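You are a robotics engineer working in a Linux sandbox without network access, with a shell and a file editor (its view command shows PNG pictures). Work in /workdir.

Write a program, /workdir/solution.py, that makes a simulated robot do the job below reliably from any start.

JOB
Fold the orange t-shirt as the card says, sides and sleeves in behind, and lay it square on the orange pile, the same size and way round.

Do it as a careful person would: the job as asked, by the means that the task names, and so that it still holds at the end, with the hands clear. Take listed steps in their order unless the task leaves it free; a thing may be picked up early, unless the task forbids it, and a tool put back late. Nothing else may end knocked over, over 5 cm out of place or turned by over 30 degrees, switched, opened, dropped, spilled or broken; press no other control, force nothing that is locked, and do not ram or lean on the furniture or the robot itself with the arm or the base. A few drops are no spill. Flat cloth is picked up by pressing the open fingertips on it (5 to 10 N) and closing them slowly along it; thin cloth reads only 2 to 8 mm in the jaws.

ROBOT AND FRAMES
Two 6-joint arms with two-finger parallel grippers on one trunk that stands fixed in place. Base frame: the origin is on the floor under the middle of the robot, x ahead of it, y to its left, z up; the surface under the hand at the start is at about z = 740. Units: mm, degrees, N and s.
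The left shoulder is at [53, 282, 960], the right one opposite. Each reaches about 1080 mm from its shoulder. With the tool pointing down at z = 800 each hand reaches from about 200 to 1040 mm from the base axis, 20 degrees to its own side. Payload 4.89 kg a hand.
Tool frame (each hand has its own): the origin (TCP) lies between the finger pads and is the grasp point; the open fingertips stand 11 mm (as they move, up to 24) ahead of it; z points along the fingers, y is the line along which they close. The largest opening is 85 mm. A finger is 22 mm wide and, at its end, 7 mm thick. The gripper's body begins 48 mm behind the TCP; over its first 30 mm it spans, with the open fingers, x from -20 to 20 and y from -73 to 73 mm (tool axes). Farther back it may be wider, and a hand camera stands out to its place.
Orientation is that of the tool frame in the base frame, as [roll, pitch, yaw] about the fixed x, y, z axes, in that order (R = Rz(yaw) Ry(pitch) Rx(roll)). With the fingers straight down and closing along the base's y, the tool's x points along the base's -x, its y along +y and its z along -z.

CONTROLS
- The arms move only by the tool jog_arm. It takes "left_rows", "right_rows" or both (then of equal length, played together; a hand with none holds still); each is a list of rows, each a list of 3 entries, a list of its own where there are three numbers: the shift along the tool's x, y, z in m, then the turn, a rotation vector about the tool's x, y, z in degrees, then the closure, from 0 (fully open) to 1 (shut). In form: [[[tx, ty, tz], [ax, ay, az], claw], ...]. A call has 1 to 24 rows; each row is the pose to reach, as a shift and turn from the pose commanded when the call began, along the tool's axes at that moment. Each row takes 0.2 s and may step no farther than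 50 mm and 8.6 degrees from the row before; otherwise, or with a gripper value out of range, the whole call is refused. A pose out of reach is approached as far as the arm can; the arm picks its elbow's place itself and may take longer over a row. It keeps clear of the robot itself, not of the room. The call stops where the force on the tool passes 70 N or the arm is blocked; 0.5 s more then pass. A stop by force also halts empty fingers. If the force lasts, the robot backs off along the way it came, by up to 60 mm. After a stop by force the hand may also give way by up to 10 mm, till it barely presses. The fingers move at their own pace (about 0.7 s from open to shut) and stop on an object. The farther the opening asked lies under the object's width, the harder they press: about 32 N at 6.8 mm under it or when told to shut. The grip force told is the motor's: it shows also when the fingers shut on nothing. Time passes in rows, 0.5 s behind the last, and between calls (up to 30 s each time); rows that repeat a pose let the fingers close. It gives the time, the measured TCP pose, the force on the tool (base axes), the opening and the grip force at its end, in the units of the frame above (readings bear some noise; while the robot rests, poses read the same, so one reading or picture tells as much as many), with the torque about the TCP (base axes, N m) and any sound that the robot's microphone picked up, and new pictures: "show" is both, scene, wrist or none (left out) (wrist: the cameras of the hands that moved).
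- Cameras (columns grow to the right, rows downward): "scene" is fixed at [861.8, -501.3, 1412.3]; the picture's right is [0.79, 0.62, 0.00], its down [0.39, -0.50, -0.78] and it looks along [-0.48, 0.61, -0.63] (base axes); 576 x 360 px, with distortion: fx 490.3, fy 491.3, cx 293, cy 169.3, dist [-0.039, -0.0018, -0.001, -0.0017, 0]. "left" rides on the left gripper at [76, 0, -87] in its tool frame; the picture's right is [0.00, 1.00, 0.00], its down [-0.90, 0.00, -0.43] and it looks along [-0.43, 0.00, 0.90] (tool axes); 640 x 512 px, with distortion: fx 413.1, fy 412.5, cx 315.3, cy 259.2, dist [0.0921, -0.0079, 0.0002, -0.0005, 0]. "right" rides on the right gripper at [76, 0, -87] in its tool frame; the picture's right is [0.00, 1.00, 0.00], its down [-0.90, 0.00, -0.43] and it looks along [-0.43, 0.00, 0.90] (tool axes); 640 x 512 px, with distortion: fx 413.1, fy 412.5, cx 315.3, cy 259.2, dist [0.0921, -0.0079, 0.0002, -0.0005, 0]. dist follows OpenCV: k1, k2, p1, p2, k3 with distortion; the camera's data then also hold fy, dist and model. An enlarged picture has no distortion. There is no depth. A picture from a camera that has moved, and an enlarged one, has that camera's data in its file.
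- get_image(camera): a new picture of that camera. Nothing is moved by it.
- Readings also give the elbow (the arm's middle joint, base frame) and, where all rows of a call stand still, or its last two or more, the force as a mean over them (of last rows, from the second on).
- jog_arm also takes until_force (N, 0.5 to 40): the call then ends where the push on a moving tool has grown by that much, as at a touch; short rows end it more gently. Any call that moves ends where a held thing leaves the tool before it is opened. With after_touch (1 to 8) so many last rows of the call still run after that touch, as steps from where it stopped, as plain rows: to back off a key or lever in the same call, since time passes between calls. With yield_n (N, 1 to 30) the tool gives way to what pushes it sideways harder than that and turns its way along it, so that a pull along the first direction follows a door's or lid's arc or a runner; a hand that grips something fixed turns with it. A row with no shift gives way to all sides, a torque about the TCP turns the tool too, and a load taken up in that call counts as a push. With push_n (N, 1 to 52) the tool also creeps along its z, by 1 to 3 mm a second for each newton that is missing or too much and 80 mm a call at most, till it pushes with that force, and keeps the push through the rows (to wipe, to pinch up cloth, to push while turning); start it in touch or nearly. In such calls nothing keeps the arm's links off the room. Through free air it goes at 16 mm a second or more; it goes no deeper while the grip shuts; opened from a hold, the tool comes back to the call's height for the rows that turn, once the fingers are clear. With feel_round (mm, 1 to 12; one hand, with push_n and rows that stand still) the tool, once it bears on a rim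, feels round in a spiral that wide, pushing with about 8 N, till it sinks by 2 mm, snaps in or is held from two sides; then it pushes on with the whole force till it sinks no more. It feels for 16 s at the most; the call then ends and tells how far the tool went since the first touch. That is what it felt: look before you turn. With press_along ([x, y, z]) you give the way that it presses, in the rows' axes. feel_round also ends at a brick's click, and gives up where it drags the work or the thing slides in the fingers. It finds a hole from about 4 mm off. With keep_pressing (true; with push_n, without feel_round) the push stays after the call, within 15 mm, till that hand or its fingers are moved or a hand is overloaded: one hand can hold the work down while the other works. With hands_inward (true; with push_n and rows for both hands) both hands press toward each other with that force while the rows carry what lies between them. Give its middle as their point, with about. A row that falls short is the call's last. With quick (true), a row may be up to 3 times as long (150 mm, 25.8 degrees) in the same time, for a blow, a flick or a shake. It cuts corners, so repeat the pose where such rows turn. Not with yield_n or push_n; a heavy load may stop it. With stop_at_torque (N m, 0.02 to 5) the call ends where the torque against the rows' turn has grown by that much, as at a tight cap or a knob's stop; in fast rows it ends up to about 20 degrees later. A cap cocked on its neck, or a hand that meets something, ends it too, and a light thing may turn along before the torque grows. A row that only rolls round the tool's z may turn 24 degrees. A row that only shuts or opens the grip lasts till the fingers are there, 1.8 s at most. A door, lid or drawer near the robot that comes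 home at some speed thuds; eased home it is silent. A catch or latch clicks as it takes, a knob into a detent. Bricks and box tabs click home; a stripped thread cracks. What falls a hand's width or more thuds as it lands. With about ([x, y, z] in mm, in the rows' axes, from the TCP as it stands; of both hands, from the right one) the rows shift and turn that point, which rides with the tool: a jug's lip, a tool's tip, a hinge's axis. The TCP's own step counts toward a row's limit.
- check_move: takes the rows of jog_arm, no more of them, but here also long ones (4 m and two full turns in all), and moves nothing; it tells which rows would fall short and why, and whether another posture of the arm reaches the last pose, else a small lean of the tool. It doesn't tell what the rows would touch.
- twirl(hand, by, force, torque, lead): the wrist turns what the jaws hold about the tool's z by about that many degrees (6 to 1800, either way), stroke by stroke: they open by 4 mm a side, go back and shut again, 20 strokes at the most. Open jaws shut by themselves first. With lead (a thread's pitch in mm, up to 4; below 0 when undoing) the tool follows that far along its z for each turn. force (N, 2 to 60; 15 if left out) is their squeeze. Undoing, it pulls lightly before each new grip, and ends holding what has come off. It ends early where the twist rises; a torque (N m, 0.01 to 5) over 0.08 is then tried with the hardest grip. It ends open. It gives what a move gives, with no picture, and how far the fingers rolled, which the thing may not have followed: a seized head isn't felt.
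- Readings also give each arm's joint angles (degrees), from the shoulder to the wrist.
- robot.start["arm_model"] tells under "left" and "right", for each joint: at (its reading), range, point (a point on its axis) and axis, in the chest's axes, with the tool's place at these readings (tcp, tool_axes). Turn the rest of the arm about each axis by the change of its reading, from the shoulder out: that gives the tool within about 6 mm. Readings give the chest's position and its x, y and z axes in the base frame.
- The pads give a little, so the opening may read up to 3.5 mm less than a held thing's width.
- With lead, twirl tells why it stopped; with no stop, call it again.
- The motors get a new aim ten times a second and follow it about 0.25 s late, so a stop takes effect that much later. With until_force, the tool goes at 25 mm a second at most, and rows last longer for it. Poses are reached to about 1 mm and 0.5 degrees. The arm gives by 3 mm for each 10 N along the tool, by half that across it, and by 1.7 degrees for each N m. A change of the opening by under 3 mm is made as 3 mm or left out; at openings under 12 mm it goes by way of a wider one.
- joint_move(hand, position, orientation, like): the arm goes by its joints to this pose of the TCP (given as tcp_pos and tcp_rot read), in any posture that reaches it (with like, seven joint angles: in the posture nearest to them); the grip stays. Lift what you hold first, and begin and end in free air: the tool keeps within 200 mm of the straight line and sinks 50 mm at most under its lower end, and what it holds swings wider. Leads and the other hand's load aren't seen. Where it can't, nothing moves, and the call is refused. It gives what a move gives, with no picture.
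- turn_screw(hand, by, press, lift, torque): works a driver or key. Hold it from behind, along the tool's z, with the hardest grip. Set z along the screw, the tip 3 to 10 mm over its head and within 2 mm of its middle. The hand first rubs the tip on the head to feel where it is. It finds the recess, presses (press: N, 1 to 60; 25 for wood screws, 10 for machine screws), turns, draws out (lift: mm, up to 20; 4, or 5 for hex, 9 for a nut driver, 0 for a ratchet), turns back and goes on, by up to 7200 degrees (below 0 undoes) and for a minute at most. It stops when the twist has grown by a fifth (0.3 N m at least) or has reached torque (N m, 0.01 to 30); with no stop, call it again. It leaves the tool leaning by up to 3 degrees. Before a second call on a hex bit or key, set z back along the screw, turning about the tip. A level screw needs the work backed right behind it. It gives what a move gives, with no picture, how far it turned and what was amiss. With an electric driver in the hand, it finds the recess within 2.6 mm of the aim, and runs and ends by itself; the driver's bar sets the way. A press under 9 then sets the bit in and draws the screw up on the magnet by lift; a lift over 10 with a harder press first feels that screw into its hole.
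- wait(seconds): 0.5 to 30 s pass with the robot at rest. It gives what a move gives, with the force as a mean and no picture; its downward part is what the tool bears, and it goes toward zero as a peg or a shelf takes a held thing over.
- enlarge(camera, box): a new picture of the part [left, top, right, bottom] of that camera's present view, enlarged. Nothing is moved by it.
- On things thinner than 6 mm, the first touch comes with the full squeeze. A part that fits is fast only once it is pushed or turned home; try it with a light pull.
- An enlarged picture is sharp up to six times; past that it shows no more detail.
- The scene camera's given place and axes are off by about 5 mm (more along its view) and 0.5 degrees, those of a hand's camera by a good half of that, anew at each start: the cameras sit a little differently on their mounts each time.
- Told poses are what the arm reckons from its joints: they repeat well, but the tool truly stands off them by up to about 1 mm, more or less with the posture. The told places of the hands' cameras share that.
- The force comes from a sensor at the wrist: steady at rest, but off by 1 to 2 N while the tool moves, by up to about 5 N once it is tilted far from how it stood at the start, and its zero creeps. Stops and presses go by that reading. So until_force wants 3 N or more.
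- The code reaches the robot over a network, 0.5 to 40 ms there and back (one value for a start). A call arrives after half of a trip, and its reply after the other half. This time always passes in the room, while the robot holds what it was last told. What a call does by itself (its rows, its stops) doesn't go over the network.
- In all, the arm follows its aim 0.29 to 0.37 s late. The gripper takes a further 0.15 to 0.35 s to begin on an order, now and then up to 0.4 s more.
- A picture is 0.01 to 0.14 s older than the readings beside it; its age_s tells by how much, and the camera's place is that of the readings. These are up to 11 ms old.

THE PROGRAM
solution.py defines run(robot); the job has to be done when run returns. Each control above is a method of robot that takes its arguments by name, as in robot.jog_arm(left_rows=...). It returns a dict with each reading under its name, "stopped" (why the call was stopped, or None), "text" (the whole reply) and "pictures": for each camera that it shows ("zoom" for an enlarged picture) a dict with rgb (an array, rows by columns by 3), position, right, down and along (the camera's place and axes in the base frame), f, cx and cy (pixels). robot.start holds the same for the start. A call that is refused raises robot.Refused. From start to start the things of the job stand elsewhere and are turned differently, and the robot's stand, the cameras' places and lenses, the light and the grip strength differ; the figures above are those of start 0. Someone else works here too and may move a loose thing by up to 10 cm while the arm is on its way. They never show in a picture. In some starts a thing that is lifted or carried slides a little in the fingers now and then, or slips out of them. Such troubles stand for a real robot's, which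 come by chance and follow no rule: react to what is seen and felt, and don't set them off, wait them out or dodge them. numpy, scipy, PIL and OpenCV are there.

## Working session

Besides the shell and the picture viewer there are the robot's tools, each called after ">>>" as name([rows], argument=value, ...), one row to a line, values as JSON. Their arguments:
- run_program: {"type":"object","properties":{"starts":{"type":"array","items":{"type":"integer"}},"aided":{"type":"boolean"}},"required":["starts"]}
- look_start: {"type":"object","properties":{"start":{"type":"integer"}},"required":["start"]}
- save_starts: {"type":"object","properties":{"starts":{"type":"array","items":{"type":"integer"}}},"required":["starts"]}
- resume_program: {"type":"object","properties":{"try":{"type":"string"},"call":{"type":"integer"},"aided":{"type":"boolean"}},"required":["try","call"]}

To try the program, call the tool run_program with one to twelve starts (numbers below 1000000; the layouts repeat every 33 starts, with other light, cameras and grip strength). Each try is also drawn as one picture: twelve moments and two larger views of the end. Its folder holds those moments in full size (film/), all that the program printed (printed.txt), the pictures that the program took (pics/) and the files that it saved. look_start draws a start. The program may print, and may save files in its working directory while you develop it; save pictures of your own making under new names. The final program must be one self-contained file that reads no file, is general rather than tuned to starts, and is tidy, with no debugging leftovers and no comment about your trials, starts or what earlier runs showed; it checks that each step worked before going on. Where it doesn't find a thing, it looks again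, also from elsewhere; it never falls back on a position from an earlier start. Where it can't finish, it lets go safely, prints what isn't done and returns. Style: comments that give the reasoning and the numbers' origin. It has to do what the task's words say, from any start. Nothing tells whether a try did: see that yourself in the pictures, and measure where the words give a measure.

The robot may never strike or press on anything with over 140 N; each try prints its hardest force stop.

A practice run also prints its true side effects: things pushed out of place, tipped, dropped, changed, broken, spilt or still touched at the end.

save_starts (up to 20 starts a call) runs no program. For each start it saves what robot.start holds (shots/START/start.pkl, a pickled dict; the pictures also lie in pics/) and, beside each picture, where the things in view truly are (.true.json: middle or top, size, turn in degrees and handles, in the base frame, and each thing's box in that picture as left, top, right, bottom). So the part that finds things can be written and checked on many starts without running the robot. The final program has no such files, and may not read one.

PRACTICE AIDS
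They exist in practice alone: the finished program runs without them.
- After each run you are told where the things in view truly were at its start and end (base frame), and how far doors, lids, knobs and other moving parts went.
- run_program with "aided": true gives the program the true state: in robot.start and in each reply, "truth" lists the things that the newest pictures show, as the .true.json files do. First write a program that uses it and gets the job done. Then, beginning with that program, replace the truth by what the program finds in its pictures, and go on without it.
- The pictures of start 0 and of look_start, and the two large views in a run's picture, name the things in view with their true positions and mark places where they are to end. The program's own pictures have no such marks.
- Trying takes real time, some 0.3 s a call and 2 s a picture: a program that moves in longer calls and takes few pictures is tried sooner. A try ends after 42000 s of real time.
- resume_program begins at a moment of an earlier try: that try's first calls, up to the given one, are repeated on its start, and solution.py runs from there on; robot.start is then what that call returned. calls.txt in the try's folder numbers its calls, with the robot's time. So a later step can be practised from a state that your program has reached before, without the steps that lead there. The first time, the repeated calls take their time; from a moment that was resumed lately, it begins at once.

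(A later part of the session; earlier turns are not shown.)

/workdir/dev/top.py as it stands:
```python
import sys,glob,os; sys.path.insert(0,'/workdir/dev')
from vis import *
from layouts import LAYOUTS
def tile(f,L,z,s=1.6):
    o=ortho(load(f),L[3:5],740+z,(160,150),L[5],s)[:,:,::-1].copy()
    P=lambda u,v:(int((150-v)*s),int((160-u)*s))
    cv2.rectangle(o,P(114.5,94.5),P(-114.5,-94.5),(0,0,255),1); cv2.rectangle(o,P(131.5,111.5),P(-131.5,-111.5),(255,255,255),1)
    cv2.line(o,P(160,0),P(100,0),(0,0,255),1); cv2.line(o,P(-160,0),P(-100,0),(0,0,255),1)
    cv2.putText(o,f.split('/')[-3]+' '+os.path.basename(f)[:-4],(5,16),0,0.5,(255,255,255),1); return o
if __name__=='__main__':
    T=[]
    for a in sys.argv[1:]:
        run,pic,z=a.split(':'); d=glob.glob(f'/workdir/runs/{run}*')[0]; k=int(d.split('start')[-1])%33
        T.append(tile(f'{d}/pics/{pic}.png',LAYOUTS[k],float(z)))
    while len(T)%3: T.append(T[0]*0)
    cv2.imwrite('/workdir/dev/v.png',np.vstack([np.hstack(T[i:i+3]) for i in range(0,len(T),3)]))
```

```bash
cd /workdir && wc -l src/main.py && sed -n 1,330p src/main.py
```

```text
853 src/main.py
"""Fold a t-shirt that lies face down, and lay it collar up on its pile.

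1. Both hands fold the left side in, then the right side, each with its sleeve.
2. Both hands fold the hem up to the shoulders. The packet now lies face down.
3. One hand slides the packet half a turn round on the table. Turning it over end over end
   (step 4) reverses it, and two hands that hold it cannot change places.
4. Both hands lift it by the corners of its fold (from one hand it would hang in pleats) and
   draw it across the pile from the far edge to the near one, which leaves it face up.

Units are mm, degrees and N. Places on a garment are (u, v): u runs toward the collar, v to
the left of that.
"""
from collections import namedtuple
from itertools import product

import cv2
import numpy as np
from scipy.spatial.transform import Rotation

HANDS = ('left', 'right')
SIDE = {'left': 1, 'right': -1}
X, Y, Z = np.eye(3)
TABLE = 740.0


class Trouble(Exception):
    """A step did not go as planned."""


# ---------------------------------------------------------------------------------- geometry

def unit(v):
    return v / max(np.linalg.norm(v), 1e-12)


def heading(degrees):
    return np.array([np.cos(np.radians(degrees)), np.sin(np.radians(degrees)), 0.0])


def bearing(v):
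    return np.degrees(np.arctan2(v[1], v[0]))


def wrapped(degrees):
    return (degrees + 180) % 360 - 180


class Frame:
    """Level axes of a garment. Called with (u, v, height over the table), it gives that point."""

    def __init__(self, origin, yaw):
        self.origin = np.array([origin[0], origin[1], TABLE])
        self.yaw = yaw
        self.U, self.V = heading(yaw), heading(yaw + 90)

    def __call__(self, u=0.0, v=0.0, height=0.0):
        u, v, height = (np.asarray(a, float)[..., None] for a in (u, v, height))
        return self.origin + u * self.U + v * self.V + height * Z

    def local(self, point):
        return (point - self.origin) @ self.U, (point - self.origin) @ self.V

    def moved(self, u, v, turn=0.0):
        return Frame(self(u, v), self.yaw + turn)


# ------------------------------------------------------------------------------------ seeing

# Half the outline of the open shirt as the hand cameras measure it, from the middle of the hem:
# hem corner, armpit, both ends of the cuff, shoulder seam, foot and point of the collar, nape.
HALF_SHIRT = [(0, 166.5), (262, 167), (248, 205), (338, 261), (408, 140), (433, 68), (448, 54), (433, 25)]
# The side creases, by their distance from the middle. They close in toward the hem, whose short
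# flaps spring open by some 14 mm while the packet hangs, and which must stay hidden under the collar.
AT_HEM, AT_SHOULDER = 74.0, 90.0
SHOULDER = 425.0      # where they meet the shoulder seams
CREASE = 213.0        # the cross fold: the hem then ends just under the shoulders
PILE_SIZE = (229.0, 189.0)
PILE_HEIGHT = 62.0    # three pieces of 21 mm
LOGO_TO_MIDDLE = 22.0  # the print on a folded piece: a round logo this far below the middle,
LOGO_TO_WORD = 49.0    # and a purple word, 130 mm long, this much lower still


def outline(left_folded=False, right_folded=False):
    """Corners of the shirt, clockwise from above, with the given sides folded in."""
    narrow = [(0, AT_HEM), (SHOULDER, AT_SHOULDER)] + HALF_SHIRT[5:]
    left, right = (narrow if folded else HALF_SHIRT for folded in (left_folded, right_folded))
    return np.array(left + [(u, -v) for u, v in right[::-1]], float)


def packet_outline():
    """Corners of the strip with its hem folded up, from the middle of that crease."""
    corners = outline(True, True) - (CREASE + 6, 0)  # the loop takes 6 mm
    corners[[0, -1]] = (0, (AT_HEM + AT_SHOULDER) / 2), (0, -(AT_HEM + AT_SHOULDER) / 2)
    return corners


def middle_of(corners):
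    return (corners.min(0) + corners.max(0)) / 2


class View:
    """One picture, sorted into orange cloth (1), blue table (-1) and anything else (0)."""

    def __init__(self, picture, offset):
        self.camera = picture
        self.axes = np.array([picture['right'], picture['down'], picture['along']])
        self.offset = offset  # how far the camera sits off its told place, in those axes
        r, g, b = np.moveaxis(cv2.GaussianBlur(picture['rgb'].astype(np.float32), (0, 0), 0.7), 2, 0)
        # Red against blue does not change with the light: about 0.6 on the cloth and -0.15 on the
        # table. The black fingers mirror both colours, but dimly.
        warmth = (r - b) / (r + b + 1)
        self.kind = (((warmth > 0.27) & (r > 75)) * 1.0 - ((warmth < 0) & (b > 45))).astype(np.float32)
        self.purple = ((r > 1.15 * g) & (b > 0.95 * g) & (r > 60)).astype(np.float32)

    def place(self):
        return self.camera['position'] + self.offset @ self.axes

    def at(self, points, image=None):
        """What the picture shows at a grid of points in the room (0 outside it)."""
        cam = self.camera
        x, y, depth = np.moveaxis((points - self.place()) @ self.axes.T, -1, 0)
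        x, y = x / np.maximum(depth, 1.0), y / np.maximum(depth, 1.0)
        r2 = np.minimum(x * x + y * y, 2.0)
        k1, k2, p1, p2, k3 = cam['dist']
        gain = 1 + r2 * (k1 + r2 * (k2 + r2 * k3))
        col = cam['cx'] + cam['f'] * (x * gain + 2 * p1 * x * y + p2 * (r2 + 2 * x * x))
        row = cam['cy'] + cam['fy'] * (y * gain + 2 * p2 * x * y + p1 * (r2 + 2 * y * y))
        col, row = (np.clip(a, -9, 9999).astype(np.float32) for a in (col, row))
        return cv2.remap(self.kind if image is None else image, col, row, cv2.INTER_NEAREST)


def grid(frame, u_range, v_range, step, height):
    u, v = np.meshgrid(np.arange(*u_range, step), np.arange(*v_range, step), indexing='ij')
    return u, v, frame(u, v, height)


def border(corners, spacing=6.0):
    """Points along an outline, clear of its corners, and their outward normals."""
    points, normals = [], []
    for a, b in zip(corners, np.roll(corners, -1, 0)):
        length = np.linalg.norm(b - a)
        along = (b - a) / length
        for s in np.arange(5.0, length - 4.0, spacing):
            points.append(a + s * along)
            normals.append((-along[1], along[0]))
    return np.array(points), np.array(normals)


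def edge_offsets(views, frame, points, normals, height, span):
    """How far outside each point the nearest edge of cloth against table lies; nan if none shows."""
    s = np.arange(-span - 4, span + 7.0, 0.5)
    rays = points[:, None] + s[:, None] * normals[:, None]
    total, count = np.zeros(len(points)), np.zeros(len(points))
    for view in views:
        kind = view.at(frame(rays[..., 0], rays[..., 1], height))
        # 4 mm of cloth, then no more cloth, and table within the next 6 mm (the edge is blurred).
        run = np.lib.stride_tricks.sliding_window_view(kind, 20, axis=1)
        edge = (run[..., :8] > 0).all(2) & (run[..., 8:] <= 0).all(2) & (run[..., 8:] < 0).any(2)
        where = np.where(edge, s[7:-12] + 0.25, np.inf)
        nearest = where[np.arange(len(where)), np.abs(where).argmin(1)]
        seen = np.isfinite(nearest)
        total += np.where(seen, nearest, 0)
        count += seen
    return np.where(count > 0, total / np.maximum(count, 1), np.nan)


def best_step(rows, offsets, span):
    """Least squares in which edges that disagree with the rest count less and less."""
    step = np.zeros(rows.shape[1])
    for scale in (span, 6.0, 3.0, 2.0):
        weight = 1 / (1 + ((offsets - rows @ step) / scale) ** 2)
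        step = np.linalg.solve(rows.T * weight @ rows + 0.3 * np.eye(len(step)), rows.T * weight @ offsets)
    return step


def frame_rows(points, normals):
    """How far each point moves outward as its frame shifts by 1 mm each way, or turns by a degree."""
    return np.c_[normals, np.radians(points[:, 0] * normals[:, 1] - points[:, 1] * normals[:, 0])]


def fit(views, frame, corners, height):
    """Shift and turn the frame until the outline lies on the edges in the pictures."""
    points, normals = border(corners)
    for span in (30, 20, 12, 12):
        offsets = edge_offsets(views, frame, points, normals, height, span)
        seen = np.isfinite(offsets)
        if seen.sum() < 20:
            break
        frame = frame.moved(*best_step(frame_rows(points, normals)[seen], offsets[seen], span))
    return frame


def camera_offset(views, frame, corners, height):
    """How far a camera sits off its told place, from its views of a thing that lay still.

    The error turns with the hand while the thing does not, which tells the two apart.
    """
    points, normals = border(corners)
    outward = normals @ (frame.U, frame.V)
    rows, offsets = [], []
    for view in views:
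        ray = frame(*points.T, height) - view.place()
        # A camera that truly stands farther along a normal, or higher, shows that edge farther in.
        inward = outward - ((outward * ray).sum(1) / ray[:, 2])[:, None] * Z
        rows.append(np.c_[frame_rows(points, normals), -inward @ view.axes.T])
        offsets.append(edge_offsets([view], frame, points, normals, height, 15))
    rows, offsets = np.concatenate(rows), np.concatenate(offsets)
    seen = np.isfinite(offsets)
    return best_step(rows[seen], offsets[seen], 15)[3:]


def mismatch(views, frame, corners, height, slack=9.0):
    """Share of the outline in view that has table `slack` mm inside it or cloth that far outside."""
    points, normals = border(corners)
    rays = points[:, None] + np.array([-slack, slack, slack])[:, None] * normals[:, None]
    wrong = seen = 0
    for view in views:
        # A thick edge hides some table beyond it, so the outside is tried at the cloth's top too.
        inside, low, high = view.at(frame(rays[..., 0], rays[..., 1], np.array([0, 0, 3 * height]))).T
        wrong += ((inside < 0) | ((low > 0) & (high > 0))).sum()
        seen += ((inside != 0) | (low != 0)).sum()
    return wrong / seen if seen >= 10 else 1.0


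def search(views, corners, yaws, without=None):
    """The frame in which the outline covers most cloth and has most table round it.

    All of the table within the arms' reach is searched, but for the pile (`without`).
    """
    step = 5.0
    x, y, points = grid(Frame((0, 0), 0), (-100, 1350), (-1000, 900), step, 4.0)
    kind = np.clip(sum(view.at(points) for view in views), -1, 1)
    if without is not None:
        u, v = without.local(points)
        kind[(abs(u) < PILE_SIZE[0] / 2 + 10) & (abs(v) < PILE_SIZE[1] / 2 + 10)] = -1
    middle = middle_of(corners)
    radius = int(np.linalg.norm(corners - middle, axis=1).max() / step) + 7
    best = (-np.inf, None)
    for yaw in yaws:
        shape = np.zeros((2 * radius + 1,) * 2, np.uint8)
        turned = Frame((0, 0), yaw)(*(corners - middle).T)
        cv2.fillPoly(shape, [np.round(turned[:, 1::-1] / step + radius).astype(np.int32)], 1)
        template = (2.0 * shape - cv2.dilate(shape, np.ones((11, 11), np.uint8))).astype(np.float32)
        score = cv2.matchTemplate(kind, template, cv2.TM_CCORR)
        i, j = np.unravel_index(score.argmax(), score.shape)
        if score[i, j] > best[0]:
            place = (x[i + radius, j + radius], y[i + radius, j + radius])
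            best = (score[i, j], Frame(place, yaw).moved(*-middle))
    return best[1]


def packet_ends(views, frame, height):
    """How far along its frame the packet's crease and the points of its collar lie."""
    collar = packet_outline()[:, 0].max()
    ends = []
    for u, way, across, share in ((0.0, -1, np.arange(-72, 73, 6.0), 50), (collar - 8, 1, np.arange(-72, 73, 2.0), 90)):
        points = np.c_[np.full_like(across, u), across]
        offsets = edge_offsets(views, frame, points, np.tile((way, 0.0), (len(points), 1)), height, 25)
        ends.append(u + way * (np.nanpercentile(offsets, share) if np.isfinite(offsets).any() else 0))
    return ends


def find_print(view, height):
    """Find a folded piece that lies face up at this height, by its print.

    Gives its frame (origin in the middle) and whether the whole print showed, or (None, False).
    """
    x, y, points = grid(Frame((0, 0), 0), (150, 1150), (-900, 600), 1.5, height)
    cloth = view.at(points) > 0
    near_cloth = cv2.blur(cloth.astype(np.float32), (41, 41)) > 0.35
    purple = (view.at(points, view.purple) > 0) & near_cloth
    count, words = cv2.connectedComponents(cv2.dilate(purple.astype(np.uint8), np.ones((11, 11), np.uint8)))
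    rough = None
    for word in sorted((purple & (words == k) for k in range(1, count)), key=np.sum, reverse=True)[:3]:
        if word.sum() < 60:
            break
        ink = np.c_[x[word], y[word]]
        spread, axes = np.linalg.eigh(np.cov(ink.T))
        length = np.sqrt(12 * spread[1])
        for turn in (90, -90):
            frame = Frame(ink.mean(0), wrapped(bearing(axes[:, 1]) + turn))
            u, v, patch = grid(frame, (14, 100), (-50, 51), 1.0, height)
            plain = view.at(patch) > 0
            radius = np.hypot(u - LOGO_TO_WORD, v)
            # The logo is a hole in the orange, 53 mm across, with cloth all round it.
            if 105 < length < 150 and plain[radius < 18].mean() < 0.1 and plain[(radius > 37) & (radius < 47)].mean() > 0.9:
                logo = ~plain & (radius < 37)
                return frame.moved(u[logo].mean() + LOGO_TO_MIDDLE, v[logo].mean() - 1.5), True
        rough = rough or Frame(ink.mean(0), 0.0).moved(LOGO_TO_WORD + LOGO_TO_MIDDLE, 0)
    return rough, False


def find_pile(views):
    """The pile's frame, as the mean over the views that show its whole print, and whether any does."""
    found = [find_print(view, PILE_HEIGHT - 2) for view in views]
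    sure = [frame for frame, whole in found if whole]
    if not sure:
        return next((frame for frame, _ in found if frame), None), False
    return Frame(np.mean([frame.origin for frame in sure], 0), bearing(sum(frame.U for frame in sure))), True


# -------------------------------------------------------------------------------------- arms

Pose = namedtuple('Pose', 'tip R opening')  # `tip` is the point between the fingertips
OPEN = 85.0
CAMERA = np.array([76.0, 0.0, -87.0])       # in the tool frame; it looks 25.5 degrees toward the fingers
BASE = {hand: np.array([60.0, 420.0 * SIDE[hand], 960.0]) for hand in HANDS}  # first joint, from arm_model
LONGEST = 807.0   # shoulder to first wrist joint: 817 with the elbow straight
NEAREST = 285.0   # wrist to the first joint's axis: any nearer and the arm meets the trunk


def turn(axis, degrees):
    return Rotation.from_rotvec(np.radians(degrees) * unit(axis)).as_matrix()


def upright(yaw):
    """Fingers straight down and closing across this heading, with the camera behind them."""
    return turn(Z, yaw) @ np.diag([-1.0, 1.0, -1.0])


def leaning(R, toward, degrees):
    """The tool with its wrist tipped toward a level direction."""
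    return turn(np.cross(Z, toward), degrees) @ R


def shifted(pose, by):
    return pose._replace(tip=pose.tip + by)


def tip_ahead(opening):
```

```bash
cd /workdir && sed -n 330,900p src/main.py
```

```text
def tip_ahead(opening):
    """The fingers swing on 57 mm links: their tips stand 24 mm ahead of the TCP shut, 11 mm open."""
    return 24.0 - 57.0 + np.sqrt(57.0 ** 2 - (opening / 2 - 5) ** 2)


def tcp(pose):
    return pose.tip - pose.R[:, 2] * tip_ahead(pose.opening)


def swing(a, b):
    """The turn from one pose to the other, as a rotation vector in the first one's axes."""
    return Rotation.from_matrix(a.R.T @ b.R).as_rotvec(degrees=True)


def blend(a, b, share):
    R = a.R @ Rotation.from_rotvec(share * swing(a, b), degrees=True).as_matrix()
    return Pose(a.tip + share * (b.tip - a.tip), R, b.opening)


def homeward(hand, point):
    return unit((BASE[hand] - point) * (X + Y))


def strain(hand, pose):
    """By how many mm a pose is too far for the arm (above 0) or too near (below 0); else 0.

    By arm_model the wrist lies 242 mm behind the TCP and 134 mm beside the arm's plane, and the
    last link before it is 100 mm long.
    """
    x, y, z = tcp(pose) - 242.0 * pose.R[:, 2] - BASE[hand]
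    radius = np.hypot(x, y)
    if radius < NEAREST:
        return radius - NEAREST
    plane = np.arctan2(y, x) + SIDE[hand] * np.arcsin(134.0 / radius)
    ahead, up = pose.R[:2, 2] @ (np.cos(plane), np.sin(plane)), pose.R[2, 2]
    link = 100.0 / np.hypot(ahead, up)
    return max(0.0, np.hypot(np.sqrt(radius ** 2 - 134.0 ** 2) + link * up, z - link * ahead) - LONGEST)


def reachable(hand, pose):
    """The pose, leaned about its fingertips as little as brings it within the arm's reach."""
    way = np.sign(strain(hand, pose))
    if not way:
        return pose
    best = leaning(upright(0), way * homeward(hand, pose.tip), 65)[:, 2]  # more lean gains nothing
    axis = np.cross(pose.R[:, 2], best)
    least, most = 0.0, np.degrees(np.arctan2(np.linalg.norm(axis), pose.R[:, 2] @ best))
    for _ in range(8):
        middle = (least + most) / 2
        if way * strain(hand, pose._replace(R=turn(axis, middle) @ pose.R)) > 0:
            least = middle
        else:
            most = middle
    return pose._replace(R=turn(axis, most) @ pose.R)


def eye(hand, target, height, aside=0.0, yaw=0.0):
    """A pose whose camera looks down at the target, from as nearly above it as the arm gets."""
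    place = target + height * (Z - 0.3 * X) + aside * Y  # from a little behind, the tool is upright
    for _ in range(40):
        sight = target - place
        slant = np.degrees(np.arctan2(np.hypot(*sight[:2]), height))
        R = leaning(leaning(upright(yaw), heading(yaw), 25.5), -sight * (X + Y), slant)
        pose = Pose(place + R @ (tip_ahead(OPEN) * Z - CAMERA), R, OPEN)
        way = np.sign(strain(hand, pose))
        if not way:
            break
        place = place + 15.0 * way * homeward(hand, place)
    return pose


class Arms:
    """Moves the hands through poses given in the base frame."""

    def __init__(self, robot):
        self.robot = robot
        self.reading = robot.start
        self.camera_offset = {hand: np.zeros(3) for hand in HANDS}
        self.opening = {hand: min(OPEN, robot.start[hand + '_opening']) for hand in HANDS}

    def pose(self, hand):
        """The pose last commanded: the measured one, less the 0.3 mm per N that a push gives."""
        R = Rotation.from_euler('xyz', self.reading[hand + '_tcp_rot'], degrees=True).as_matrix()
        push = self.reading[hand + '_wrist_force'][2]
        place = np.array(self.reading[hand + '_tcp_pos']) - (0.3 * push if push > 3.5 else 0) * Z
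        return Pose(place + R[:, 2] * tip_ahead(self.opening[hand]), R, self.opening[hand])

    def holds(self, hand):
        """Shut fingers read 0.0 on nothing, and at least one step of 0.4 mm on cloth."""
        return self.opening[hand] == 0 and self.reading[hand + '_opening'] > 0.2

    def route(self, ways, step, degrees):
        """One {hand: pose} for each row, with no row over `step` mm or `degrees` long."""
        def length(a, b):
            return max(max(np.linalg.norm(tcp(b[hand]) - tcp(a[hand])) / step,
                           np.linalg.norm(swing(a[hand], b[hand])) / degrees) for hand in ways)

        def between(a, b):
            count = int(length(a, b)) + 1
            return [{hand: blend(a[hand], b[hand], k / count) for hand in ways} for k in range(1, count + 1)]

        def in_reach(row):
            return {hand: reachable(hand, pose) for hand, pose in row.items()}

        rows = [{hand: self.pose(hand) for hand in ways}]
        for goal in zip(*ways.values()):
            for row in between(rows[-1], in_reach(dict(zip(ways, goal)))):
                rows += between(rows[-1], in_reach(row))  # leaning on the way can lengthen a row
        return rows[1:]

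    def as_told(self, rows):
        """Rows of {hand: pose} in the form that the robot takes: from the present pose, in its axes."""
        starts = {hand: self.pose(hand) for hand in rows[0]}
        return {hand + '_rows': [[(start.R.T @ (tcp(row[hand]) - tcp(start)) / 1000).tolist(),
                                  swing(start, row[hand]).tolist(),
                                  float(1 - row[hand].opening / OPEN)] for row in rows]
                for hand, start in starts.items()}

    def can_follow(self, rows):
        rows = [{hand: reachable(hand, pose) for hand, pose in row.items()} for row in rows]
        return 'short by' not in self.robot.check_move(**self.as_told(rows))['text']

    def move(self, ways, step=42.0, quick=False, show=None, **options):
        """Take the hands together through their lists of poses; the fingers lead the way.

        Rows keep a margin under the limits of 50 mm and 8.6 degrees (three times that if quick).
        """
        rows = self.route(ways, *((110.0, 20.0) if quick else (step, 7.6)))
        if quick:
            rows += rows[-1:] * 2  # time to come to rest
            options['quick'] = True
        while rows:
            part, rows = rows[:24], rows[24:]
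            options.update(self.as_told(part))
            if show and not rows:
                options['show'] = show
            try:
                self.reading = self.robot.jog_arm(**options)
            except self.robot.Refused as refusal:
                raise Trouble(f'a move was refused: {refusal}') from refusal
            self.opening.update({hand: pose.opening for hand, pose in part[-1].items()})
            if self.reading['stopped']:
                raise Trouble(self.reading['stopped'])
            if 'short by' in self.reading['text']:
                raise Trouble('a pose was out of reach')

    def views(self, ways, **options):
        """Move, and give what the cameras of the moved hands then see."""
        self.move(ways, show='wrist', **options)
        return [self.view(hand) for hand in ways]

    def view(self, hand):
        return View(self.reading['pictures'][hand], self.camera_offset[hand])


# ---------------------------------------------------------------------------- handling cloth

# A pinch at an edge: the inner finger stands `bite` mm inside it, the outer one `gap` mm outside.
# `out` points off the cloth, and `thickness` is what the shut fingers are expected to hold.
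Grip = namedtuple('Grip', 'edge out R bite gap thickness')


def closing(grip):
    """The poses of a pinch. The inner finger stays put and holds the cloth down, while the outer
    one, which the lean makes the lower, scrapes along the table and so gets under every layer."""
    across = grip.R[:, 1]
    widest, narrowest = grip.bite + grip.gap, grip.thickness + 3.5
    poses = []
    # Steps of 4.5 mm or more: the fingers do not follow a change of under 3 mm faithfully.
    for opening in [*np.linspace(widest, narrowest, int((widest - narrowest) / 4.5) + 1), 0, 0, 0, 0]:
        half = max(opening, grip.thickness) / 2
        # The lowest corner of the outer finger (7 mm thick, 22 wide) passes 3.5 mm over the table;
        # the push finds the rest.
        height = 3.5 + abs(across[2]) * (half + 7) + abs(grip.R[2, 0]) * 11
        tip = grip.edge + grip.out * (abs(across @ grip.out) * half - grip.bite) + height * Z
        poses.append(Pose(tip, grip.R, opening))
    return poses


def fold_path(start, way, run, longest, R, leans, top, count):
    """The poses that take a held edge from `start` over a crease `run` mm off along `way`.

    The path is a tent, not a half circle: the slack rolls the crease over and leaves the lower
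    layer where it is. Both hands keep abreast, so the one with the shorter run waits at each end.
    """
    poses = []
    for share in np.linspace(0, 1, count + 1)[1:]:
        past = np.clip(longest * (2 * share - 1), -run, run)
        height = np.interp(past, (-run, run), (4, top)) + 0.9 * (np.hypot(run, 15) - np.hypot(past, 15))
        lean = np.interp(share, (1 / 6, 5 / 6), leans)
        poses.append(Pose(start + way * (run + past) + height * Z, leaning(R, way, lean), 0))
    return poses


def leaving(pose, way, opening, slide):
    """Open, then slide off the edge before rising, so as not to lift it. The fingers swing out
    from the wrist, 266 mm behind their tips, so the arm needs no more room than it has."""
    steps = ((1, 1), (2, 2), (3, 3), (4, 4), (slide / 2, 5), (slide, 6), (slide + 3, 40), (slide + 6, 80))
    return [Pose(pose.tip + far * way + up * Z, leaning(pose.R, -way, np.degrees(far / 266)), opening) for far, up in steps]


def along_crease(out, side, lean, aside=0.0):
    """The tool closing across a crease, its camera to the left (1) or right (-1) of heading `out`,
    tipped by `aside` toward the camera and by `lean` toward `out`."""
    end = out + 90 * side
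    return leaning(leaning(upright(end + 180), heading(end), aside), heading(out), lean)


SPREAD = 65.0    # from the middle of the packet's crease to each hand: the fingers stay just inside its corners
HANGING = 295.0  # fingertips over the table: the packet, 205 mm below them, then clears the pile
SLANT = -35.0    # leaning back like this, the fingers put the hanging collar 25 mm farther out
# Tipped apart, the wrists clear each other. The left hand needs most to reach the pile; with any
# more its camera would be close to the table, and the right hand's close to the pile.
ASIDE = {'left': 25.0, 'right': 12.0}
# Changes of both hands' lean and of the left hand's tip aside, the mildest first. The latter counts
# more, as it twists a corner of the packet.
STANCES = sorted(product(np.arange(-30, 31, 2.5), np.arange(0, 36, 2.5)), key=lambda s: s[0] ** 2 + 3 * s[1] ** 2)


def at_corners(frame, u, height, lean):
    """Both hands' poses at the corners of the crease, and whether the arms reach them.

    The hands always lean alike, or the layers would hang askew and land so.
    """
    def stance(more_lean, more_aside):
        aside = dict(ASIDE, left=ASIDE['left'] + more_aside)
        return {hand: Pose(frame(u, SIDE[hand] * SPREAD, height), along_crease(frame.yaw, SIDE[hand], lean + more_lean, aside[hand]), 0)
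                for hand in HANDS}

    for changes in STANCES:
        poses = stance(*changes)
        if not any(strain(*entry) for entry in poses.items()):
            return poses, True
    return stance(0, 0), False


def frames_between(start, goal):
    """Frames every 30 mm on the way, so that the hands keep their distance; then a rest."""
    way, angle = goal.origin - start.origin, wrapped(goal.yaw - start.yaw)
    shares = np.linspace(0, 1, int(np.linalg.norm(way) / 30) + 3)[1:]
    return [Frame(start.origin + share * way, start.yaw + share * angle) for share in (*shares, 1, 1)]


# ----------------------------------------------------------------------------------- the job

Stage = namedtuple('Stage', 'name corners height')  # the outline, and the height of its edges
STAGES = (Stage('open shirt', outline(), 3.0),
          Stage('shirt with one side folded', outline(True), 4.0),
          Stage('shirt with both sides folded', outline(True, True), 6.0),
          Stage('folded packet', packet_outline(), 10.0))
OPEN_SHIRT, ONE_SIDE, STRIP, PACKET = STAGES
TRIES = 4
OVERVIEWS = ((620, -170), (500, -280), (720, -60), (560, 150))  # places between the two cameras
ASIDE_LEFT = Pose(np.array([560.0, 220.0, TABLE + 350]), upright(0), OPEN)  # out of the right arm's way


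class Job:
    def __init__(self, robot):
        self.arms = Arms(robot)
        self.views = []      # the last look at the shirt
        self.stage = OPEN_SHIRT
        self.shirt = None    # frame: origin in the middle of the hem, later of the packet's crease
        self.pile = None     # frame: origin in the middle of the top piece
        self.nearest = None  # the table comes at least this near (x), as the open shirt lay on it
        self.outcome = None  # the (stage, frame) that the fold under way should leave
        self.laid = False

    # -------- looking

    def look(self, target, height=480.0, apart=150.0):
        """Both cameras on one place, one from each side, so that their errors partly cancel."""
        return self.arms.views({hand: [eye(hand, target, height, SIDE[hand] * apart)] for hand in HANDS}, quick=True)

    def overview(self, x, y):
        return self.arms.views({hand: [eye(hand, Frame((x, y), 0)(0, SIDE[hand] * 200), 550.0, SIDE[hand] * 30)]
                                for hand in HANDS}, quick=True)

    def survey(self):
        """Find the shirt and the pile."""
        views = self.overview(*OVERVIEWS[0])
        self.pile, _ = find_pile(views)
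        self.recognise([(OPEN_SHIRT, search(views, OPEN_SHIRT.corners, range(-48, 49, 6), self.pile))], views)
        self.calibrate()
        self.nearest = self.shirt(*OPEN_SHIRT.corners.T)[:, 0].min()
        self.locate_pile()

    def locate_pile(self):
        """Take a close look at the pile; if it is not where it was last seen, search the table."""
        for place in (None, None) + OVERVIEWS:
            if place:
                self.pile, _ = find_pile(self.overview(*place))
            if self.pile:
                self.pile, whole = find_pile(self.arms.views(
                    {'right': [eye('right', self.pile(0, 0, PILE_HEIGHT), 320.0)], 'left': [ASIDE_LEFT]}, quick=True)[:1])
                if whole:
                    return
        raise Trouble('the pile was not found')

    def calibrate(self):
        """The cameras err by up to 5 mm at the table. Turned three ways over the shirt, they show how."""
        middle = self.shirt(*middle_of(OPEN_SHIRT.corners))
        looks = [self.arms.views({hand: [eye(hand, middle, 480.0, SIDE[hand] * apart, -SIDE[hand] * yaw)] for hand in HANDS}, quick=True)
                 for yaw, apart in ((140, 170.0), (70, 230.0), (0, 150.0))]
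        for hand, views in zip(HANDS, zip(*looks)):
            self.arms.camera_offset[hand] = camera_offset(views, self.shirt, OPEN_SHIRT.corners, OPEN_SHIRT.height)
        self.recognise([(OPEN_SHIRT, self.shirt)], [self.arms.view(hand) for hand in HANDS])

    def recognise(self, guesses, views=None):
        """Look at the shirt and take on the (stage, frame) that it fits best."""
        stage, frame = guesses[0]
        for height, apart in ((480.0, 150.0), (560.0, 220.0), (420.0, 180.0)):
            self.views = views or self.look(frame(*middle_of(stage.corners)), height, apart)
            views = None
            found = []
            for stage, guess in guesses:
                frame = search(self.views, stage.corners, guess.yaw + np.arange(-24, 25, 6), self.pile)
                frame = fit(self.views, frame, stage.corners, stage.height)
                found.append((mismatch(self.views, frame, stage.corners, stage.height), stage, frame))
            wrong, stage, frame = min(found, key=lambda entry: entry[0])
            if wrong < 0.15:
                self.stage, self.shirt = stage, frame
                return
        raise Trouble(f'nothing on the table looks like the {guesses[0][0].name}')

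    # -------- taking hold and letting go

    def pinch(self, grips, push=7, deeper=6.0):
        """Take hold of the shirt's edges, after a last look from just above them.

        A hand that comes up empty tries again with a `deeper` bite. Gives the grips that held.
        """
        views = self.arms.views({hand: [shifted(closing(grip)[0], height * Z) for height in (90, 35)] for hand, grip in grips.items()})
        if mismatch(views, self.shirt, self.stage.corners, self.stage.height, slack=12.0) > 0.25:
            raise Trouble('the shirt is no longer where it was seen')
        held = {}
        for attempt in range(3):
            trying = {hand: grip._replace(bite=grip.bite + attempt * deeper) for hand, grip in grips.items() if hand not in held}
            poses = {hand: closing(grip) for hand, grip in trying.items()}
            if attempt:
                self.arms.move({hand: [shifted(self.arms.pose(hand), 25 * Z)] + [shifted(poses[hand][0], 30 * Z)] * 3 for hand in poses})
            self.arms.move({hand: [shifted(poses[hand][0], 12 * Z), poses[hand][0]] for hand in poses}, step=25.0)
            self.arms.move({hand: poses[hand][:1] * 3 + poses[hand] for hand in poses}, push_n=push)
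            held.update({hand: grip for hand, grip in trying.items() if self.arms.holds(hand)})
            if len(held) == len(grips):
                return held
        raise Trouble('the fingers got no hold of the cloth')

    def check_hold(self, hands):
        for hand in hands:
            if not self.arms.holds(hand):
                raise Trouble(f'the {hand} hand holds no cloth')

    def let_go(self, hands, way, opening, slide):
        self.arms.move({hand: leaving(self.arms.pose(hand), way, opening, slide) for hand in hands})

    def back_off(self):
        """Let go of whatever is held, where it is, and raise both hands."""
        try:
            poses = {hand: self.arms.pose(hand) for hand in HANDS}
            self.arms.move({hand: [shifted(pose, max(0, min(up, TABLE + 160 - pose.tip[2])) * Z)
                                   ._replace(opening=max(pose.opening, 40)) for up in (1, 2, 3, 4, 160)]
                            for hand, pose in poses.items()}, step=30.0)
        except Trouble as trouble:
            print('While backing off:', trouble)

    # -------- the steps; each gives the stage and frame that it should have left

    def fold_side(self, side):
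        crease = self.shirt.moved(0, side * AT_HEM, side * bearing((SHOULDER, AT_SHOULDER - AT_HEM)))
        out, R = side * crease.V, upright(crease.yaw)
        sleeve, hem = HANDS[::side]  # the arm of this side reaches over the other, to the sleeve
        grips = self.pinch({hand: Grip(self.shirt(u, side * v), out, leaning(R, out, 5), bite, 12.0, 3.0)
                            for hand, u, v, bite in ((sleeve, 336.0, 261.0, 24.0), (hem, 16.0, 166.5, 20.0))})
        room = self.room_needed() if side > 0 else 0.0
        runs = {hand: (grip.edge - crease.origin) @ out - grip.bite for hand, grip in grips.items()}
        ways = {}
        # At the end the fingers trail the edge so that it lies flat; the sleeve's hand, far out, less.
        for hand, lean in ((sleeve, 15.0), (hem, 25.0)):
            start = grips[hand].edge + (room + 1.5 - grips[hand].bite) * out
            drag = [Pose(start + 5 * Z - far * out, grips[hand].R, 0) for far in np.arange(room, 0, -15.0)]
            ways[hand] = drag + fold_path(start, -out, runs[hand], runs[sleeve], R, (-5, lean), 12.0, 16)
        self.outcome = (ONE_SIDE if side > 0 else STRIP), self.shirt.moved(0, room)
        self.arms.move(ways)
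        self.let_go(HANDS, -out, 20.0, 30.0)

    def room_needed(self):
        """How far to draw the shirt to the left for the fingers, 50 mm wide, to pass the pile."""
        for room in np.arange(0.0, 90.0, 15.0):
            u, v = self.pile.local(self.shirt((336, 16), (room - 261, room - 166.5)))
            gaps = np.hypot(np.maximum(abs(u) - PILE_SIZE[0] / 2, 0), np.maximum(abs(v) - PILE_SIZE[1] / 2, 0))
            if gaps.min() > 50:
                break
        return room

    def fold_hem(self):
        shirt = self.shirt
        spread = AT_HEM - 16  # the fingers, 22 mm wide, stay just inside the side creases
        R = {hand: upright(shirt.yaw - SIDE[hand] * 90) for hand in HANDS}  # cameras outward
        # The gap is narrow, as the table may end a finger's width behind the hem.
        grips = self.pinch({hand: Grip(shirt(0, SIDE[hand] * spread), -shirt.U, leaning(R[hand], -shirt.U, 10), 21.0, 10.0, 3.0)
                            for hand in HANDS})
        runs = {hand: CREASE - grip.bite + 2 for hand, grip in grips.items()}
        self.outcome = PACKET, shirt.moved(CREASE, 0)
        self.arms.move({hand: fold_path(shirt(CREASE - run, SIDE[hand] * spread), shirt.U, run, max(runs.values()), R[hand], (-10, 15), 20.0, 20)
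                        for hand, run in runs.items()})
        self.let_go(HANDS, shirt.U, 20.0, 30.0)

    def measure_packet(self):
        """The frame with its origin right on the crease, and the packet's length."""
        crease, collar = packet_ends(self.views, self.shirt, PACKET.height)
        return self.shirt.moved(crease, 0), collar - crease

    def turn_round(self):
        """Slide the packet round like a trailer: pushed sideways at its crease, it turns about a
        point 160 mm behind it, and that point can only be drawn straight after the crease."""
        packet, _ = self.measure_packet()
        axle = packet(160, 0)
        final = np.clip(self.pile.yaw, -10, 10) - 180
        # The goal lies between the arms and near enough for both, but the crease (185 mm from that
        # point at its corners) stays on the table, and the collar (115 mm) clear of the pile.
        beside_pile = self.pile(*np.meshgrid(*[(-size / 2, size / 2) for size in PILE_SIZE]))[..., 1].max()
        goal = np.array([max(520.0, self.nearest + 175), max(-30.0, beside_pile + 135)])
        course = np.clip(bearing(axle[:2] - goal), packet.yaw - 30, min(packet.yaw + 30, 24))
        pull = max(60.0, (axle[0] - goal[0]) / heading(course)[0])
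        # Clockwise, so that the hand passes on the side away from the pile.
        legs = ((course, 40, 5), (course, pull - 40, int(pull / 35)), (final, 45, 28))
        self.pinch({'left': Grip(packet(), -packet.U, along_crease(packet.yaw + 180, 1, 20), 24.0, 22.0, 6.0)})
        poses, yaw = [], packet.yaw
        for goal, length, count in legs:
            for yaw in np.linspace(yaw, goal, count + 1)[1:]:
                axle = axle - heading(yaw) * length / count
                packet = Frame(axle, yaw).moved(-160, 0)
                poses.append(Pose(packet(21, 0, 10), along_crease(yaw + 180, 1, 20), 0))
        try:
            self.arms.move({'left': poses})
        finally:  # the packet has turned as far as the hand has
            hand = self.arms.pose('left')
            self.shirt = Frame(hand.tip, bearing(hand.R[:, 0]) + 90).moved(-21, 0)
        self.let_go(['left'], -packet.U, 34.0, 40.0)

    def lay_on_pile(self):
        packet, length = self.measure_packet()
        self.locate_pile()
        here = Frame(packet(), wrapped(packet.yaw + 180))  # heading as it will lie, face up
        far = self.landing()

        def carry(points, step, show=None):
            rows = [at_corners(*point)[0] for point in points]
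            self.arms.move({hand: [row[hand] for row in rows] for hand in HANDS}, step=step, show=show)
            self.check_hold(HANDS)

        self.pinch({hand: Grip(here(0, SIDE[hand] * SPREAD), here.U, along_crease(here.yaw, SIDE[hand], 12, ASIDE[hand]), 36.0, 16.0, 6.0)
                    for hand in HANDS}, push=9, deeper=0)
        # Peel it off the table, back over itself.
        carry([(here, *point) for point in ((-36, 40, 12), (-60, 130, 5), (-120, 200, 0), (-150, HANGING, 0))], 35.0)
        # Beside the pile the cameras see its print past the hanging packet.
        beside = self.pile.moved(far, 90)
        carry([(frame, 0, HANGING, 0) for frame in frames_between(here.moved(-150, 0), beside)], 42.0, 'wrist')
        pile, whole = find_pile([self.arms.view(hand) for hand in HANDS])
        if whole and np.linalg.norm(pile.origin - self.pile.origin) > 15:  # more than this view errs
            self.pile = pile
            far = self.landing()
        carry([(frame, 0, HANGING, SLANT) for frame in frames_between(beside, self.pile.moved(far, 0))[1:]], 30.0)
        # The collar sinks past the far edge (end on to the pile it would curl under) and is drawn
        # up over it, which smooths both layers. The crease comes to lie 25 mm beyond the fingertips.
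        end = 25 - length / 2
        for ease in range(0, 31, 5):  # by a near pile, the left wrist would lean into the right arm
            drape = [(self.pile, u, PILE_HEIGHT + height, lean) for u, height, lean in (
                (far, 200, SLANT), (far - 5, 180, SLANT), (min(70, far - 20), 160, SLANT), (min(25, far - 40), 128, SLANT + ease / 2),
                (min(-20, far - 60), 88, SLANT + ease), (-58, 50, ease - 28), (end, 18, ease - 25))]
            rows = [at_corners(*point)[0] for point in drape]
            rows += [dict(zip(HANDS, poses)) for poses in zip(*(
                leaving(shifted(rows[-1][hand], -8 * self.pile.U), -self.pile.U, 34.0, 40.0)[3:] for hand in HANDS))]
            if self.arms.can_follow(rows):
                break
        carry(drape, 22.0)
        self.let_go(HANDS, -self.pile.U, 34.0, 40.0)
        self.laid = True

    def landing(self):
        """How far along the pile the packet is to hang: 105 mm, or as far as the left arm reaches."""
        far = 105.0
        while far > -20 and not at_corners(self.pile, far, HANGING, SLANT)[1]:
            far -= 5
        return far

    # -------- the whole

    def next_step(self):
        if self.stage is OPEN_SHIRT:
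            return self.fold_side(1)
        if self.stage is ONE_SIDE:
            return self.fold_side(-1)
        if self.stage is STRIP:
            return self.fold_hem()
        if abs(wrapped(self.shirt.yaw)) < 90:
            return self.turn_round()
        return self.lay_on_pile()

    def do(self):
        troubles = 0
        while True:
            self.outcome = None
            try:
                self.next_step()
            except Trouble as trouble:
                troubles += 1
                print(f'Trouble with the {self.stage.name}: {trouble}')
                self.back_off()
                if troubles > TRIES:
                    raise
            if self.laid:
                return
            self.recognise([guess for guess in (self.outcome, (self.stage, self.shirt)) if guess])


def run(robot):
    job = Job(robot)
    try:
        job.survey()
        job.do()
    except Trouble as trouble:
        print(f'Not done: the shirt is not folded and on its pile ({trouble}).')
    job.back_off()
```

```bash
cd /workdir && cat dev/build.py && ls dev && cat dev/end.py && cat dev/layouts.py
```

```text
import sys,glob
s=''.join(open(f).read() for f in sorted(glob.glob('/workdir/src/*.py')))
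for extra in sys.argv[1:]: s+='\n\n'+open('/workdir/dev/'+extra+'.py').read()
open('/workdir/solution.py','w').write(s); compile(s,'solution.py','exec'); print(len(s.split('\n')),'lines')
a.png
base.py
build.py
cal.py
chk.py
clear.py
ed.py
end.py
exp.py
layouts.py
log.py
offline.py
pilecal.py
r.py
resume.py
sheet.py
sheet0.png
sheet1.png
sheet2.png
sheet3.png
sheet4.png
sheet5.png
survey.py
tips.py
top.py
tvis.py
v.png
vis.py
import sys,glob,os; sys.path.insert(0,'/workdir/dev')
from top import *
T=[]
for a in sys.argv[1:]:
  for d in sorted(glob.glob(f'/workdir/runs/{a}*'),key=os.path.getmtime):
    k=int(d.split('start')[-1])%33
    r=sorted(glob.glob(d+'/pics/*_right.png'))[-1]; l=sorted(glob.glob(d+'/pics/*_left.png'))[-1]
    t=tile(r,LAYOUTS[k],80,1.3); s=cv2.imread(l)[::-1,::-1][50:250,140:500]; s=cv2.resize(s,(t.shape[1],int(200*t.shape[1]/360)))
    T.append(np.vstack([t,s]))
n=min(4,len(T))
while len(T)%n: T.append(T[0]*0)
cv2.imwrite('/workdir/dev/v.png',np.vstack([np.hstack(T[i:i+n]) for i in range(0,len(T),n)]))
LAYOUTS = [[430.5, 61.0, -10.5, 675.0, -403.0, -2.0], [431.0, 15.5, -2.7, 548.0, -481.0, 3.0], [392.0, 19.5, 11.3, 639.0, -355.0, -5.0], [413.5, 38.0, -15.2, 605.0, -465.0, -20.0], [467.5, 84.5, 1.6, 514.0, -279.0, 0.0], [289.0, -52.5, -2.2, 521.0, -560.0, -25.0], [390.0, -38.5, 3.4, 703.0, -498.0, 27.0], [400.0, 43.5, -19.0, 613.0, -468.0, 24.0], [382.5, -22.0, 18.1, 611.0, -407.0, -28.0], [491.0, -74.5, -1.6, 595.0, -422.0, 9.0], [339.0, 110.5, -16.4, 494.0, -372.0, -10.0], [398.5, 93.0, 7.1, 624.0, -365.0, -13.0], [412.0, -5.5, 9.7, 581.0, -365.0, 0.0], [321.5, 64.5, 2.2, 646.0, -420.0, 2.0], [433.0, 98.0, -16.5, 509.0, -365.0, -7.0], [356.0, 8.5, 8.5, 557.0, -437.0, 5.0], [415.5, -23.5, -5.7, 659.0, -474.0, 11.0], [376.5, -41.5, -1.5, 531.0, -477.0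, 20.0], [498.5, 82.5, 2.3, 599.0, -353.0, -5.0], [424.0, -111.5, 12.7, 547.0, -443.0, -23.0], [418.0, -68.5, 1.8, 606.0, -448.0, 16.0], [334.0, 84.0, 11.5, 523.0, -271.0, 17.0], [415.5, -46.5, -0.9, 653.0, -503.0, 26.0], [437.0, 127.0, -18.4, 530.0, -362.0, 4.0], [405.5, 76.5, 12.7, 584.0, -357.0, -8.0], [521.0, 83.0, 7.6, 711.0, -395.0, 19.0], [391.0, -35.0, -3.4, 558.0, -450.0, -5.0], [452.5, -73.5, 0.2, 600.0, -395.0, 10.0], [427.5, 40.5, 5.7, 676.0, -395.0, 0.0], [378.5, 135.5, 10.8, 521.0, -348.0, 24.0], [381.0, 74.0, -3.8, 519.0, -397.0, -21.0], [324.5, 146.0, -7.4, 604.0, -409.0, 27.0], [486.0, -104.5, 3.4, 805.0, -470.0, 19.0]]
```

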